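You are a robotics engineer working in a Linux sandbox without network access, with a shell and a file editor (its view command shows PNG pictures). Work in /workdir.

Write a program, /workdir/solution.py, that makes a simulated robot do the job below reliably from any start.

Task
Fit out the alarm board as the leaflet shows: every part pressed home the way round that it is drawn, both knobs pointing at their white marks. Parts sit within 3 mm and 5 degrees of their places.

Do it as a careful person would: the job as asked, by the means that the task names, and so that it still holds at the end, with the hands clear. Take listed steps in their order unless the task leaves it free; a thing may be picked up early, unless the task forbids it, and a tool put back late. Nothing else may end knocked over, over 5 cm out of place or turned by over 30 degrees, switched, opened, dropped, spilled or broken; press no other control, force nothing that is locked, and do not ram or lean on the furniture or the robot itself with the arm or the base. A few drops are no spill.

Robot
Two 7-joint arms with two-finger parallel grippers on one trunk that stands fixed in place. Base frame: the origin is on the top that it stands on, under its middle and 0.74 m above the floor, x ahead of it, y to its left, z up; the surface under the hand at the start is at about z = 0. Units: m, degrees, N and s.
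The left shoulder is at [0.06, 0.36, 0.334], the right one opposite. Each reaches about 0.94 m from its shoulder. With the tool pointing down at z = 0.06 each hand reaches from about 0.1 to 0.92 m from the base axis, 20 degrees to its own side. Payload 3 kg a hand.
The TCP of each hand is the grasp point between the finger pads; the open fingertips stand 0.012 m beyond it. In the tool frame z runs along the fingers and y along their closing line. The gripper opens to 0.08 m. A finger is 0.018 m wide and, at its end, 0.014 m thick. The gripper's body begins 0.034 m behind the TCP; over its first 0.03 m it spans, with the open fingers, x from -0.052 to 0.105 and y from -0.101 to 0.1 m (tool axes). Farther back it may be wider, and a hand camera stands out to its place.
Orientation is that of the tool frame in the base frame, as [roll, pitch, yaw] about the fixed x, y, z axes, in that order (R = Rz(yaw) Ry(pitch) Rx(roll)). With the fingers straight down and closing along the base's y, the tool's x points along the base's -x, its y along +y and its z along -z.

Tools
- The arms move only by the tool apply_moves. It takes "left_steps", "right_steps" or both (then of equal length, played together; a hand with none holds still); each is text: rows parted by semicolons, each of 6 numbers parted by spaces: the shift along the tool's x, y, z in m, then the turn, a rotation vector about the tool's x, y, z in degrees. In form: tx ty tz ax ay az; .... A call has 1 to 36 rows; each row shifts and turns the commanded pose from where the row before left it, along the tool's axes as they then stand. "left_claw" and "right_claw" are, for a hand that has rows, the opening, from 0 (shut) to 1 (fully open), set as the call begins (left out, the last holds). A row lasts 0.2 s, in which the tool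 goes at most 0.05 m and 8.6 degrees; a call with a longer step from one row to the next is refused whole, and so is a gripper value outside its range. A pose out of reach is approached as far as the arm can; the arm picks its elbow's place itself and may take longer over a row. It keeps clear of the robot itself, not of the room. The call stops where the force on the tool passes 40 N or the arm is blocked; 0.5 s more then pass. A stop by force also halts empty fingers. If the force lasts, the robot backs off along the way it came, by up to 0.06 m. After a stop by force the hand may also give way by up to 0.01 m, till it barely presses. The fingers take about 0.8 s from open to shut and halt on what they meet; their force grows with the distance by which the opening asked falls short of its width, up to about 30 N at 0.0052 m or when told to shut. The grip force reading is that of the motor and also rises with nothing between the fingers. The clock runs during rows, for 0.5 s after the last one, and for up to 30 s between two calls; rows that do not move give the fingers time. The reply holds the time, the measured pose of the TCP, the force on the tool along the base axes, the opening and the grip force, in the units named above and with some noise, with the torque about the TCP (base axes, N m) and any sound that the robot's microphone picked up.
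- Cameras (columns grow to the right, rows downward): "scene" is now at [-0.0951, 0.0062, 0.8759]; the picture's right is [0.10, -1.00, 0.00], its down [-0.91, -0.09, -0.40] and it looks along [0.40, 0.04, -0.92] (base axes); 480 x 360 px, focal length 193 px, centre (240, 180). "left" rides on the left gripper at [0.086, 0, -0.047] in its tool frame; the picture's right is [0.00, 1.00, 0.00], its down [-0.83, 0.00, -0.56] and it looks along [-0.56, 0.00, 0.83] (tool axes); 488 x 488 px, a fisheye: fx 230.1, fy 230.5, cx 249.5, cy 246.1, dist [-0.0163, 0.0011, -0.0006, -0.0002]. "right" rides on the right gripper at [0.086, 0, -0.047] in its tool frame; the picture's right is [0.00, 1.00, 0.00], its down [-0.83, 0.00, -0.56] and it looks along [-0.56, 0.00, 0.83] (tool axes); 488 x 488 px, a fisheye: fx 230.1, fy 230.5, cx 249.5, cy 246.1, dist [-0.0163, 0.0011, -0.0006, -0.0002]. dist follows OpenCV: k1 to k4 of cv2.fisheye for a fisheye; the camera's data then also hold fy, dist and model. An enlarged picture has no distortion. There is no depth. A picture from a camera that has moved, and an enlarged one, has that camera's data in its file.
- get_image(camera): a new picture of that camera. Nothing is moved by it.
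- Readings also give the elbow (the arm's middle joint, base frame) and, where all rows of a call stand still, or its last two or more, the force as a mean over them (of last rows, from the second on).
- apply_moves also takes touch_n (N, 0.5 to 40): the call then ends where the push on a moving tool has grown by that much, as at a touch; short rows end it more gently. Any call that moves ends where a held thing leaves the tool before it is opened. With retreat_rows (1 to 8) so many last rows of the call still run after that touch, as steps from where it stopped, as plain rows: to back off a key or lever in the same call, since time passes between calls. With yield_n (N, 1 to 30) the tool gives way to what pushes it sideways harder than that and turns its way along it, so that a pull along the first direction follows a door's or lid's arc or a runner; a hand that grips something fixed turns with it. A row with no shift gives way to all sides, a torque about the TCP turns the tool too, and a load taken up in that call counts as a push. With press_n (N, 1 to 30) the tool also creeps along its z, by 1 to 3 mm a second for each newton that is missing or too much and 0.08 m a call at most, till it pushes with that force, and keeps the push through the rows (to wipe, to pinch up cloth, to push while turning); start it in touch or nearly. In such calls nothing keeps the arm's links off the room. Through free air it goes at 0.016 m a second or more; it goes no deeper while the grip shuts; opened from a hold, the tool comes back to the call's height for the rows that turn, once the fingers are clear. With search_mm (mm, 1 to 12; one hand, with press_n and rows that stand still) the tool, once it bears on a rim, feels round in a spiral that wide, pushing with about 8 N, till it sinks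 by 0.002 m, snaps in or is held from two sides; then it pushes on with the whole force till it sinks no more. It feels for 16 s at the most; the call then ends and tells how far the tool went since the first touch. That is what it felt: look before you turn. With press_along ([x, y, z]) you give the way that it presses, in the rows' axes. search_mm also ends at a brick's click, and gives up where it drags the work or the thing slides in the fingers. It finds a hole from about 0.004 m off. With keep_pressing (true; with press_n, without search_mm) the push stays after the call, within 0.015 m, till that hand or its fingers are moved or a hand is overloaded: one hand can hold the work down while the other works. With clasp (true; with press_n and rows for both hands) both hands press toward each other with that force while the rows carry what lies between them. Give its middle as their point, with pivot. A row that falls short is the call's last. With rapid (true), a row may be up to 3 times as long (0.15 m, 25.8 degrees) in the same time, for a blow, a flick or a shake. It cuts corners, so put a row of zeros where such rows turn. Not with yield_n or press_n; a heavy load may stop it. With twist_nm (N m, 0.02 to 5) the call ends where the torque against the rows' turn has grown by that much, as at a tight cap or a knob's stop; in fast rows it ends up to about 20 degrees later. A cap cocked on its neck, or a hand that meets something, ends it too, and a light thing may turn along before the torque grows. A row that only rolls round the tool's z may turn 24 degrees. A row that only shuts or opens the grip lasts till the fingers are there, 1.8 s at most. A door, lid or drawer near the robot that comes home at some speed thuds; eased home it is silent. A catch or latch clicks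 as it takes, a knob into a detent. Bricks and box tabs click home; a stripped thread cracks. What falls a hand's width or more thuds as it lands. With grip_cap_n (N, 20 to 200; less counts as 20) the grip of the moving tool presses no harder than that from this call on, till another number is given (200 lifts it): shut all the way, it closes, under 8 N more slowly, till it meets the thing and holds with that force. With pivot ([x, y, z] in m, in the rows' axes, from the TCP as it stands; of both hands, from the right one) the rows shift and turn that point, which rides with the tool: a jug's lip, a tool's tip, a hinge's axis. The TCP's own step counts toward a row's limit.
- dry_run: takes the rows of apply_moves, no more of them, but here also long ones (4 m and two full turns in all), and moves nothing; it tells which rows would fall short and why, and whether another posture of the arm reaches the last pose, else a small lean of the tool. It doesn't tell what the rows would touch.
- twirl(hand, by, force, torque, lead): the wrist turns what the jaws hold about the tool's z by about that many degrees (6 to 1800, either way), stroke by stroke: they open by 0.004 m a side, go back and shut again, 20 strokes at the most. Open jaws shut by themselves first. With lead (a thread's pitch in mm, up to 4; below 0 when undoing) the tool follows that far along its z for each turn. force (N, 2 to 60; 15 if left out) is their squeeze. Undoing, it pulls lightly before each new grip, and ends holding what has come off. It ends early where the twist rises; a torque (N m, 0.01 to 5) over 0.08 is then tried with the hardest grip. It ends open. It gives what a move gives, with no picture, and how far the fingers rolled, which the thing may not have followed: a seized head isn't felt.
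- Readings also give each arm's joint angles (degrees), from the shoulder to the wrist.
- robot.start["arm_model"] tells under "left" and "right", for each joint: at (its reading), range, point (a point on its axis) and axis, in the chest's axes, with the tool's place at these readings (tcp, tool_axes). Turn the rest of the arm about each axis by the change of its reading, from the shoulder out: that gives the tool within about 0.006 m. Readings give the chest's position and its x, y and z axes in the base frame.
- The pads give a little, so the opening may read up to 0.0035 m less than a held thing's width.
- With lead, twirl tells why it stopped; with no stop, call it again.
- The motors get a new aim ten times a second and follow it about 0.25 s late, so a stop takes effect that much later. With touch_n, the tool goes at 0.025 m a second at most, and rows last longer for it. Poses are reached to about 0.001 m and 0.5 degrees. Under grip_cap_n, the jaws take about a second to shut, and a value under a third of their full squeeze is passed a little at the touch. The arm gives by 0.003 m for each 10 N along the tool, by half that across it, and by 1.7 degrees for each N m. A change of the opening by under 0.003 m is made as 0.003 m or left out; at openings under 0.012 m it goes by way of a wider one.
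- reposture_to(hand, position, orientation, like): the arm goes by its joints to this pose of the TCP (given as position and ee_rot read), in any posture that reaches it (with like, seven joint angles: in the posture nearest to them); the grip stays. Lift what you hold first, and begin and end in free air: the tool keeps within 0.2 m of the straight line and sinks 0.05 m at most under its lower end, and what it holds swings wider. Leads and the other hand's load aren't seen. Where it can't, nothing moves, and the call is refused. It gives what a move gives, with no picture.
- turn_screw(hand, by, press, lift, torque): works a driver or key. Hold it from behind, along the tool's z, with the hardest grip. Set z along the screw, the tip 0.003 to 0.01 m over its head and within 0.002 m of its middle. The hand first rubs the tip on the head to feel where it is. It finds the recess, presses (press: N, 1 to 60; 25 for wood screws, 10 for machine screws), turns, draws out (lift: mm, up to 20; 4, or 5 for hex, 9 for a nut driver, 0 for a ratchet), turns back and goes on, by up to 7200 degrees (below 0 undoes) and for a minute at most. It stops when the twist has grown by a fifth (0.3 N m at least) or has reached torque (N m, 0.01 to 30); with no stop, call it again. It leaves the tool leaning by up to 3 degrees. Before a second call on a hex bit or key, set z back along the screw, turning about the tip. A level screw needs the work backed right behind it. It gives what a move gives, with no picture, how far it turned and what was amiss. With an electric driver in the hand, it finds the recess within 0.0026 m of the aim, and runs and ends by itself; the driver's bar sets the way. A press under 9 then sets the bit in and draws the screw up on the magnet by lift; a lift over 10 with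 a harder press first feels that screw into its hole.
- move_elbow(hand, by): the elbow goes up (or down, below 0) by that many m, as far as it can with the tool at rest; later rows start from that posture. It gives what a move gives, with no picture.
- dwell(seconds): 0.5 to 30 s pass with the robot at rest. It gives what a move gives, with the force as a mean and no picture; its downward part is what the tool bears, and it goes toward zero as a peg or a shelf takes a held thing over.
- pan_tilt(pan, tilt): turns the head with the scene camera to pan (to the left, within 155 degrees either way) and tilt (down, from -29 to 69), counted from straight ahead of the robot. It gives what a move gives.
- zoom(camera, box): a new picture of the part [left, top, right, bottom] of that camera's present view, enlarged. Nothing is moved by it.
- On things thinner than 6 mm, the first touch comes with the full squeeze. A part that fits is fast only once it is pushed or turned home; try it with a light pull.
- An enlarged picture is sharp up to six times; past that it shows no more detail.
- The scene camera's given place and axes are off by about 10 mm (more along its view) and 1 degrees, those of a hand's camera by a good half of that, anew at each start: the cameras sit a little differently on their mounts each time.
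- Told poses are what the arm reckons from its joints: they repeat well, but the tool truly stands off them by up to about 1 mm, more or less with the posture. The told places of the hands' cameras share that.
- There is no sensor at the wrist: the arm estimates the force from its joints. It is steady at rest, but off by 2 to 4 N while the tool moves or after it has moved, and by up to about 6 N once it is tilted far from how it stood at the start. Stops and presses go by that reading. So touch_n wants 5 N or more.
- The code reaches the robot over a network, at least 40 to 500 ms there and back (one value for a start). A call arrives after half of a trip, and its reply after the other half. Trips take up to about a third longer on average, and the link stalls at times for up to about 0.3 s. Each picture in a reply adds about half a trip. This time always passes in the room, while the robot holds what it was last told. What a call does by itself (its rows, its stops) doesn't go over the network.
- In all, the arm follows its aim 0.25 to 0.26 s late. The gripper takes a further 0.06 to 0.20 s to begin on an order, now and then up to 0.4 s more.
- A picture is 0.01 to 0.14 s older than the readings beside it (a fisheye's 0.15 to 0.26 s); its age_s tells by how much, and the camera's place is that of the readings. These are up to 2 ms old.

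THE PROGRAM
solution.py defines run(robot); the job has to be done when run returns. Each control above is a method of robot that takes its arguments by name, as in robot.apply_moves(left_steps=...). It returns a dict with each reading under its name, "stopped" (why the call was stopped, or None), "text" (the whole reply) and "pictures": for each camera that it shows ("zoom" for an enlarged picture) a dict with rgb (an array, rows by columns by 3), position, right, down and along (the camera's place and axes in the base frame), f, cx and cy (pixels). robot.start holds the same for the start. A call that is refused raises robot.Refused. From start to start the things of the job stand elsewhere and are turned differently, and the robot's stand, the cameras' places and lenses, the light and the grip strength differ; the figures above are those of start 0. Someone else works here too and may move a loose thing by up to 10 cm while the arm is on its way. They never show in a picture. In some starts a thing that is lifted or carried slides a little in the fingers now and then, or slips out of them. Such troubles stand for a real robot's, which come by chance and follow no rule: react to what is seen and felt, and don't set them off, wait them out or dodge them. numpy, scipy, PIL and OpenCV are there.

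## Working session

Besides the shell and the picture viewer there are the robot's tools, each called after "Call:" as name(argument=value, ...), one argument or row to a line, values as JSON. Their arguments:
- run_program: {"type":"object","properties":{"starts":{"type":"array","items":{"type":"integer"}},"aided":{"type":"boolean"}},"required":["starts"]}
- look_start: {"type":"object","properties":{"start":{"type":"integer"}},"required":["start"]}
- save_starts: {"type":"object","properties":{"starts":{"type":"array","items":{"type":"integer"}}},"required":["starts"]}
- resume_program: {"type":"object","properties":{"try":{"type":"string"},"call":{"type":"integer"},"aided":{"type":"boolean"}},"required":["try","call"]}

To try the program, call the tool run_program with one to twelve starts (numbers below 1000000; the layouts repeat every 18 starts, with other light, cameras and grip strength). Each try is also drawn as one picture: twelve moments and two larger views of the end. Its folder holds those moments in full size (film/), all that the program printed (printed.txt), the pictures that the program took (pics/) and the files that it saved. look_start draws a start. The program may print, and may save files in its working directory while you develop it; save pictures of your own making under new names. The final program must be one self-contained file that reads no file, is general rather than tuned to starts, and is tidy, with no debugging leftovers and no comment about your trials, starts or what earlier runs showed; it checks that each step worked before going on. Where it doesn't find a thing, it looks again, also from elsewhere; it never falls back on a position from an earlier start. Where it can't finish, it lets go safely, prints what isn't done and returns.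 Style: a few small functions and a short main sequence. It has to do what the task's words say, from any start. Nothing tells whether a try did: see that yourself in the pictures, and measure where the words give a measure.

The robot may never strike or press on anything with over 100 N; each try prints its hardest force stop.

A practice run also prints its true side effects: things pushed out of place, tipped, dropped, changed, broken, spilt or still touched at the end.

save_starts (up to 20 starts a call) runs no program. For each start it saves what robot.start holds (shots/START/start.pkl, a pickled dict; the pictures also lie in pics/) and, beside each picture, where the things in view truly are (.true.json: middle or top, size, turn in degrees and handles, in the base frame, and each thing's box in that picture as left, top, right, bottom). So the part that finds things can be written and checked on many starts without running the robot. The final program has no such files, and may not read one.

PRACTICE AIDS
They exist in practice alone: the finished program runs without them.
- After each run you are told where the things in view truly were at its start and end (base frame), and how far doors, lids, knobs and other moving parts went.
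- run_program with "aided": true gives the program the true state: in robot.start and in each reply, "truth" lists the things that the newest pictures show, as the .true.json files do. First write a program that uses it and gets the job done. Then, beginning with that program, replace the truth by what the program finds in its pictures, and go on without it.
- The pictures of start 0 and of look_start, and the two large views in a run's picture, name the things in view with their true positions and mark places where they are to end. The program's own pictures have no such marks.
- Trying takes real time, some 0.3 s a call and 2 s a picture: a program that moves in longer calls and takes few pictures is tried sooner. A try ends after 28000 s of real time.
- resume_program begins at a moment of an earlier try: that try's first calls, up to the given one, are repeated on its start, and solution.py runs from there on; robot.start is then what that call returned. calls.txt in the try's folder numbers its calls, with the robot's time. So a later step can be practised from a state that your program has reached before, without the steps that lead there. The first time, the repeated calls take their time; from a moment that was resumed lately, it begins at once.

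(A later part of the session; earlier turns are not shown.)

```bash
cd /workdir && cat psim.py
```

```text
"""ideal-execution planning simulator: python3 psim.py seeds..."""
import sys, pickle, time; sys.path.insert(0, 'src')
from job import *
np.set_printoptions(precision=0, suppress=True, linewidth=200)
S = pickle.load(open('tmp/scenes.pkl', 'rb')); START = pickle.load(open('shots/0/start.pkl', 'rb'))
NAMES = {'memory chip': 'memory', 'controller': 'controller', 'relay': 'relay', 'siren': 'siren', 'display': 'display', 'smoke sensor': 'smoke', 'motion sensor': 'motion', 'terminal block': 'terminal', 'knob': 'knob', 'red key': 'red', 'yellow key': 'yellow key', 'green key': 'green key'}
class R: start = START; Refused = KeyError
def swing(a, q): a.joints = q; a.pose = a.kinematics.forward(q[None])[0][0]; a.count += 1
def slide(a, T):
    o = a.kinematics.postures(T)
    if not len(o): raise Trouble('no ik in slide')
    swing(a, o[((o - a.joints) ** 2).sum(1).argmin()])
Arm.swing = swing; Arm.count = 0
def make(run, rng, scatter=0):
    pic, X, col, g, F, T = S[run]; j = Job.__new__(Job); j.robot = R; w = j.world = World(); j.setbacks = []; j.active = None
    j.arms = [Arm(R, s) for s in ('left', 'right')]
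    for a in j.arms: o = a.kinematics.postures(a.parking); swing(a, o[a.kinematics.strain(o).argmin()])
    w.ground = g.astype(np.float32) / 1000; w.fixtures.update(zip((LEAFLET, BOARD, *TRAYS), F)); used = set()
    dy = next((t['centre'][1] for n, t in T.items() if 'dust' in n), -0.72); wall = int((dy - .128 + 1.1) * 1000); w.ground[:1020, wall:1100] = 0; w.ground[:, :wall] = 2
    w.ground[510:735, wall + 60:wall + 195] = .03
    for p in w.parts:
        n = next((n for n in T if NAMES[p.name] in n and n not in used), None); used.add(n)
        if n is None: p.pose = shift(.16, 0, 0); continue
        t = T[n]; A = turn('z', t['yaw'])
        if t['tilt'] > 45:
            h = t['foot_top_z'][1] - t['foot_top_z'][0]
            c = [A @ upended(u) for u in SIDES[SIDES[:, 2] == 0]]; c = sorted(c, key=lambda A: abs(np.ptp(apply(A, p.shape.corners)[:, 2]) - h) + rng.random() * 1e-4); A = turn('z', 90 * rng.integers(4)) @ c[0]
        p.pose = shift(*t['centre'][:2], t['foot_top_z'][0]) @ resting(p.shape, A)
    if scatter:
        B = w.fixtures.pop(BOARD); ter = w.terrain()
        for _ in range(200):
            a = rng.uniform(0, 7); P = shift(*rng.uniform(.05, .1) * np.array([np.cos(a), np.sin(a), 0])) @ B
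            if ter.height(apply(P, grid((0, 0), (.106, .076), .004)), 3).max() < MM: B = P; break
        w.fixtures[BOARD] = B
    for p in rng.permutation(w.parts)[:scatter]:
        ter = w.terrain(without=p); A = turn('z', rng.uniform(0, 360)) @ frame(p.pose[:3, :3])
        for _ in range(200):
            a = rng.uniform(0, 7); c = p.middle + rng.uniform(.03, .1) * np.array([np.cos(a), np.sin(a), 0]); P = shift(*c[:2]) @ resting(p.shape, A)
            pts = apply(P, p.shape.edges[:, 0]); h = ter.height(pts, 2)
            if np.ptp(h) < MM and h[0] < .006 and c[0] > .1: p.pose = shift(0, 0, h[0]) @ P; break
    return j
def fall(p, T, tool):
    z = apply(T, p.shape.corners)[:, 2].min(); mid = apply(T, p.shape.centre); A = frame(T[:3, :3]); h = lambda A: -apply(A, p.shape.corners - p.shape.centre)[:, 2].min()
    for _ in range(200): A = min([A] + [twist(np.r_[0, 0, 0, s * .01 * tool[:3, 1]]) @ A for s in (-1, 1)], key=h)
    return shift(*mid[:2], z) @ resting(p.shape, A)
def play(j, log):
    w = j.world
    for p in w.parts:
        j.setbacks = []; steps = ''
        for k in range(8):
            try:
                g = choose_grasp(j, p); d = (not g or j.visits(p.middle, .03) > 3) and choose_drag(j, p)
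                if d:
                    arm, q, tool, way = d; j.use(arm); arm.width = 0; j.setbacks.append((arm, tool)); arm.travel(q, w.terrain()); slide(arm, raised(way @ tool, LIFT)); w.put(p, way @ p.pose); steps += 'D'; continue
                if not g: raise Trouble('no grasp, no drag')
                arm, q, grip, span = g
                j.use(arm); arm.width = span + 2 * GAP
                with j.aiming(arm, p.pose @ grip): arm.travel(q, w.terrain()); slide(arm, p.pose @ grip); Q.append(arm.joints)
                arm.part, arm.held, arm.width, p.pose = p, inverse(grip), span - .0007, None
                slide(arm, shift(0, 0, LIFT) @ arm.pose); way = choose_seat(j, arm)
                if way: arm.travel(way[0], w.terrain()); tool = w.seats(p)[way[1]] @ grip
                else: q, tool = choose_rest(j, arm); arm.travel(q, w.terrain()); j.setbacks.append((arm, tool))
                slide(arm, tool); Q.append(arm.joints); w.put(p, tool @ arm.held if way else fall(p, tool @ arm.held, tool)); arm.part = None; slide(arm, raised(tool, LIFT))
                if way: break
                steps += 'R'
            except Trouble as e:
                steps += '[%s %s]' % (p.pose is not None and (p.middle * 1e3, 'up%.0f' % slant(p.pose @ DOWN)), e)
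                for a in j.arms: a.part = None
                if p.pose is None or 'no grasp' in str(e): w.put(p, w.seats(p)[0]); break
        else: steps += ' LOOP'; w.put(p, w.seats(p)[0])
        if steps: log.append('%s:%s' % (p.name[:3], steps))
Q = []
if __name__ == '__main__':
    scatter = int(sys.argv[1])
    for seed in map(int, sys.argv[2:]):
        for run in S:
            rng = np.random.default_rng([seed, int(run[9:])]); j = make(run, rng, scatter); log = []; t = time.time(); play(j, log)
            print(seed, run[4:], j.world.fixtures[BOARD][:2, 3] * 1e3, '%.0fs' % (time.time() - t), '; '.join(log).replace('array', ''), flush=True)
    print(np.degrees(np.percentile(Q, [0, 2, 98, 100], axis=0)))
```

```bash
cd /workdir && for f in geo shape models view fit search kinem world arm look plan job; do awk -v f=$f 'length>120{print f":"NR": "$0}' src/$f.py; done
```

```text
shape:34:                                for a, b in (corners[k], corners[k - 1]) for inset, z in section]) * MM) for k in range(4)]
shape:87:                 around = [mask for mask in (~inside & (seen >= 0) & (away < 5.5), (seen < 0) & (away < 9) & (COLOURS[colour] != "pale"))
models:25:     "display": [plate("board", 80, 36), box("black", 70.8, 24.9, 8.6, 16.6, bevel=0.3), box("lime", 64, 15.1, 16.6, 16.7),
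models:28:                      lathe("pale", [(9.45, 13.6), (9.45, 17.5), (7.4, 23.6)], -5), box("blue", 7, 7, 8.6, 13.6, 11.4, 3, 0.3)],
models:30:                       lathe("beige", [(10.5, 13.6), (10.5, 18.6), (9.7, 22), (7.4, 25), (4, 27), (0.2, 27.7)], -4, sides=20),
models:32:     "terminal block": [box("green", 16, 22, 7, 24, bevel=0.5), *(box("black", 0.1, 4.4, 12.1, 17.6, 8, y) for y in (-7, 0, 7)),
models:71:          tray("grey", [("smoke sensor", 25, 70), ("motion sensor", -55, 70), ("terminal block", 25, 0), ("siren", -55, 0)])]
view:75:         self.maps = np.array([cv2.convertScaleAbs(np.float32(layer), alpha=255) for layer in likenesses(self.image, self.scale)])
view:111:                 layer, None, fx=1 / level, fy=1 / level, interpolation=cv2.INTER_AREA), (0, 0), 0.8) for layer in self.maps])
fit:23:     depth, colour = cast([(shape, pose), *others, *view.fingers], view, np.r_[pixels - 1.5 * across, pixels + 1.5 * across, pixels])
fit:41:         quality *= np.where(side < 0, 1, 0.1 + 0.9 * np.maximum(view.resembles(beside, side), 0.3 * view.resembles(beside, 0)))
fit:70:                 slope = np.c_[across * view.f, (across * (view.middle - pixels)).sum(1)] / apply(T, points)[:, 2:] @ T[:3, :3]
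fit:72:                 rows.append((np.c_[slope, np.cross(points - shape.centre, slope)] / width, offsets / width, quality, weight,
search:25:     """How much of the pictures a shape explains by its colours, less what speaks against it, in units of its own size."""
kinem:56:         cosine = (fore @ fore + upper @ upper - (seen * seen).sum(1)) / (2 * np.linalg.norm(fore) * np.linalg.norm(upper))
world:11:     points = np.array(list(itertools.product(*(np.linspace(a, b, int(np.ceil((b - a) / step)) + 1) for a, b in (x, y, z)))))
world:44:             disc = cv2.getStructuringElement(cv2.MORPH_ELLIPSE if abs(margin) < 8 else cv2.MORPH_RECT, (2 * abs(margin) + 1,) * 2)
world:49:         return tuple((((points[..., k] - CORNER[k]) / (size * MM)) + 0.5).astype(int).clip(0, CELLS[k] // size - 1) for k in (0, 1))
world:58:         """Adds to the costs of poses for how tight they are with that width in the hand; infinite where it would touch."""
world:60:         for points, margins, heights in ((finger_points(width), (1, 2, 4), (0.3, 0.9, 1.9)), (HAND_POINTS, (5, 12, 25), (1, 3, 3))):
world:69:         x, y = (np.float32(CORNER[k] + 0.01 * (cells[k][..., None] + np.arange(-10, 11)) - balls[..., k, None]) for k in (0, 1))
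world:91:         self.snapped, self.presses, self.done = False, 0, False  # whether it was heard to snap in, and how often it was helped
arm:35:         self.parking, self.other_shoulder = shift(0.36, y, 0.55) @ DOWN, np.array([[0.06, k - y, 0.334] for k in (-0.06, 0.06)])
arm:41:         if aim is not None and not reply["stopped"] and distance(aim, self.pose) < NEAR and angle(inverse(aim) @ self.pose) < 1.5:
arm:111:             pose[:3, 3] = np.clip(point[0], 0.38 - band, 0.38 + band), point[1], max(point[2], min(first[2], last[2]) + lift)
arm:119:         path = np.concatenate([np.linspace(a, b, int(np.abs(b - a).max() / 0.025) + 2) for a, b in zip([self.joints, *stops], stops)])
arm:148:         reply = self.read(self.robot.reposture_to(hand=self.side, position=pose[:3, 3].tolist(), orientation=attitude.tolist(),
arm:165:         picture = self.robot.zoom(camera=self.side, box=[column - half, row - half, column + half, row + half])["pictures"]["zoom"]
look:21:         pixels, tile = self.whole.correct(self.correction).pixels(points).clip(0, self.whole.size), self.whole.size // zoom
look:23:         corner = np.clip((pixels.min(0) + pixels.max(0) - counts * tile) / 2, 0, self.whole.size - counts * tile).astype(int)
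look:24:         tiles = [[self.robot.zoom(camera="scene", box=np.r_[corner + tile * (i, j), corner + tile * (i + 1, j + 1)].tolist())
look:34:     table, cloth = (np.uint8(broad((view.resembles(pixels, COLOURS.index(name)) * view.shows(pixels) > 0.5).reshape(size), 3))
look:46:         middle, reach, yaws = ((0.62, 0), (0.2, 0.45), range(-120, -59, 5)) if shape is LEAFLET else ((0.36, 0), (0.26, 0.6), None)
look:126:     likely = np.array([[0.15, -0.36, 0], [0.15, 0.36, 0]] if part.lost_at is None else [part.lost_at, world.fixtures[BOARD][:3, 3]])
look:130:             find_parts(world, look(job, spot * [1, 1, 0], 0.14, 0.26), [other for other in world.parts if other.pose is None])
look:168:             guesses = [pose] + [guess for guess, _ in search(shape, views, spots, [3, 3, 3, 15, 15, 15], SLANTS, most=100)]
look:178:             rated.append((rating + crispness(shape, pose, views, others) + 0.05 * pose[2, 2], share > 0.5 and rating > 0.8, pose))
look:196:             if beside and len(views) == 2 and refit(world, shape, views, (3, 2, 1, 0.5)) is None and part.plugged is not None:
look:200:         if other is not part and other.pose is not None and other.plugged is None and np.linalg.norm(other.middle - part.middle) < 0.06:
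look:235:     for x, y, radius, away in [(0, 0, 0.14, 0.24), *((x, y, 0.08, 0.15) for x, y in ((0.04, 0), (-0.04, 0), (0, 0.02), (0, -0.02)))]:
plan:4: LEANS = np.arange(-112, 113, 4)  # by how much a part may be turned from upright, about the closing line, when it is set down
plan:15:                             0.6 * abs(along) / max(leeway, 1) + (along / 12) ** 2 - along * rise @ turn("z", yaw)[:3, 0])
plan:18:                           [(shift(0, 0, (deep - half) * MM), (6 / deep) ** 2) for deep in (2.4, 3, 3.8, 5, 6.5, 8.5, 11, 14)
plan:25:         across, sideways, deep = np.moveaxis((part.shape.edges[::2, 0] - frames[rows, None, :3, 3]) @ frames[rows, :3, :3], 2, 0) / MM
plan:34:     return tools, np.array([terrain.crowding(row, width, costs + np.where(slant(row) < 26, (slant(row) / 14) ** 2, np.inf))
plan:39:     """For each of the LEANS and each way of holding a shape: the tool's pose to set it down on the origin, and its cost.
plan:51:     costs = costs + 8 + ndimage.maximum_filter1d(np.abs(LEANS[ends]), 3, 0) / 11 + np.abs(LEANS[ends] - LEANS[:, None]) / 6
plan:99:     places = np.where(tight, 1.5 * ~roomy, np.inf) + 2 * (terrain.height(spots, 112) > 0.05) + 2 * job.visits(spots, 0.05)
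plan:101:     places += 5 * np.linalg.norm(spots - [0.36, job.world.fixtures[BOARD][1, 3], 0], axis=1) + 25 * np.maximum(0, 0.28 - spots[:, 0])
plan:105:                              [(turn("z", yaw), 0) for yaw in range(0, 360, 24)], [(holds[k], costs[k]) for k in np.argsort(costs)[:4]])
plan:114:     ways = np.array([apply(turn("z", yaw), [far, 0, 0]) for yaw in range(0, 360, 15) for far in (0.015, 0.03, 0.05, 0.07)])
plan:125:     """An arm, its posture above a part, the tool's pose with its shut fingers on the part and a shift for it, or None."""
plan:133:         found = job.choices(job.arms, tools, costs, terrain, Arm.reach_down, lambda arm, k: arm.reach_down(way @ tools[k], terrain)[0])
job:23:         """The cheapest of the poses that an arm reaches, as (cost, arm, index, posture). Poses that have failed cost more."""
job:31:                     cost = costs[index] + strain + 0.3 * (arm is not self.active) + self.doubt(arm, tools[index]) + onward(arm, index)
job:54:     """Looks at how the part sits between the fingers, with that much trust that it has not slid. Tells whether it is seen."""
job:83:         pose, share = fit(part.shape, part.pose, [view], [0.7, 0.7, 0.4, 1, 1, 1.5], job.world.things(without=part), (2, 1, 0.5, 0.3))
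job:110:         tool = shift(0, 0, np.subtract(*(apply(T, arm.part.shape.corners)[:, 2].min() for T in (rest, tool @ arm.held)))) @ tool
job:169:     """Takes hold of a part that is in its socket and presses it once more; a knob that is down is turned to its mark."""
job:203:     pose, share = fit(part.shape, board @ part.plugged, views, [0.3, 0.3, 3, 3, 3, 8], world.things(without=part), (3, 2, 1, 0.5, 0.3))
job:207:     return part.pressed and share > 0.5 and aside < 1.5 * MM and high < 1.2 * MM and tipped < 3 and abs(turned) < (2 if part.name == "knob" else 4)
job:267:         for part in parts + [part for part in parts if part.name == "knob"]:  # knobs turn freely, so they are checked again
```

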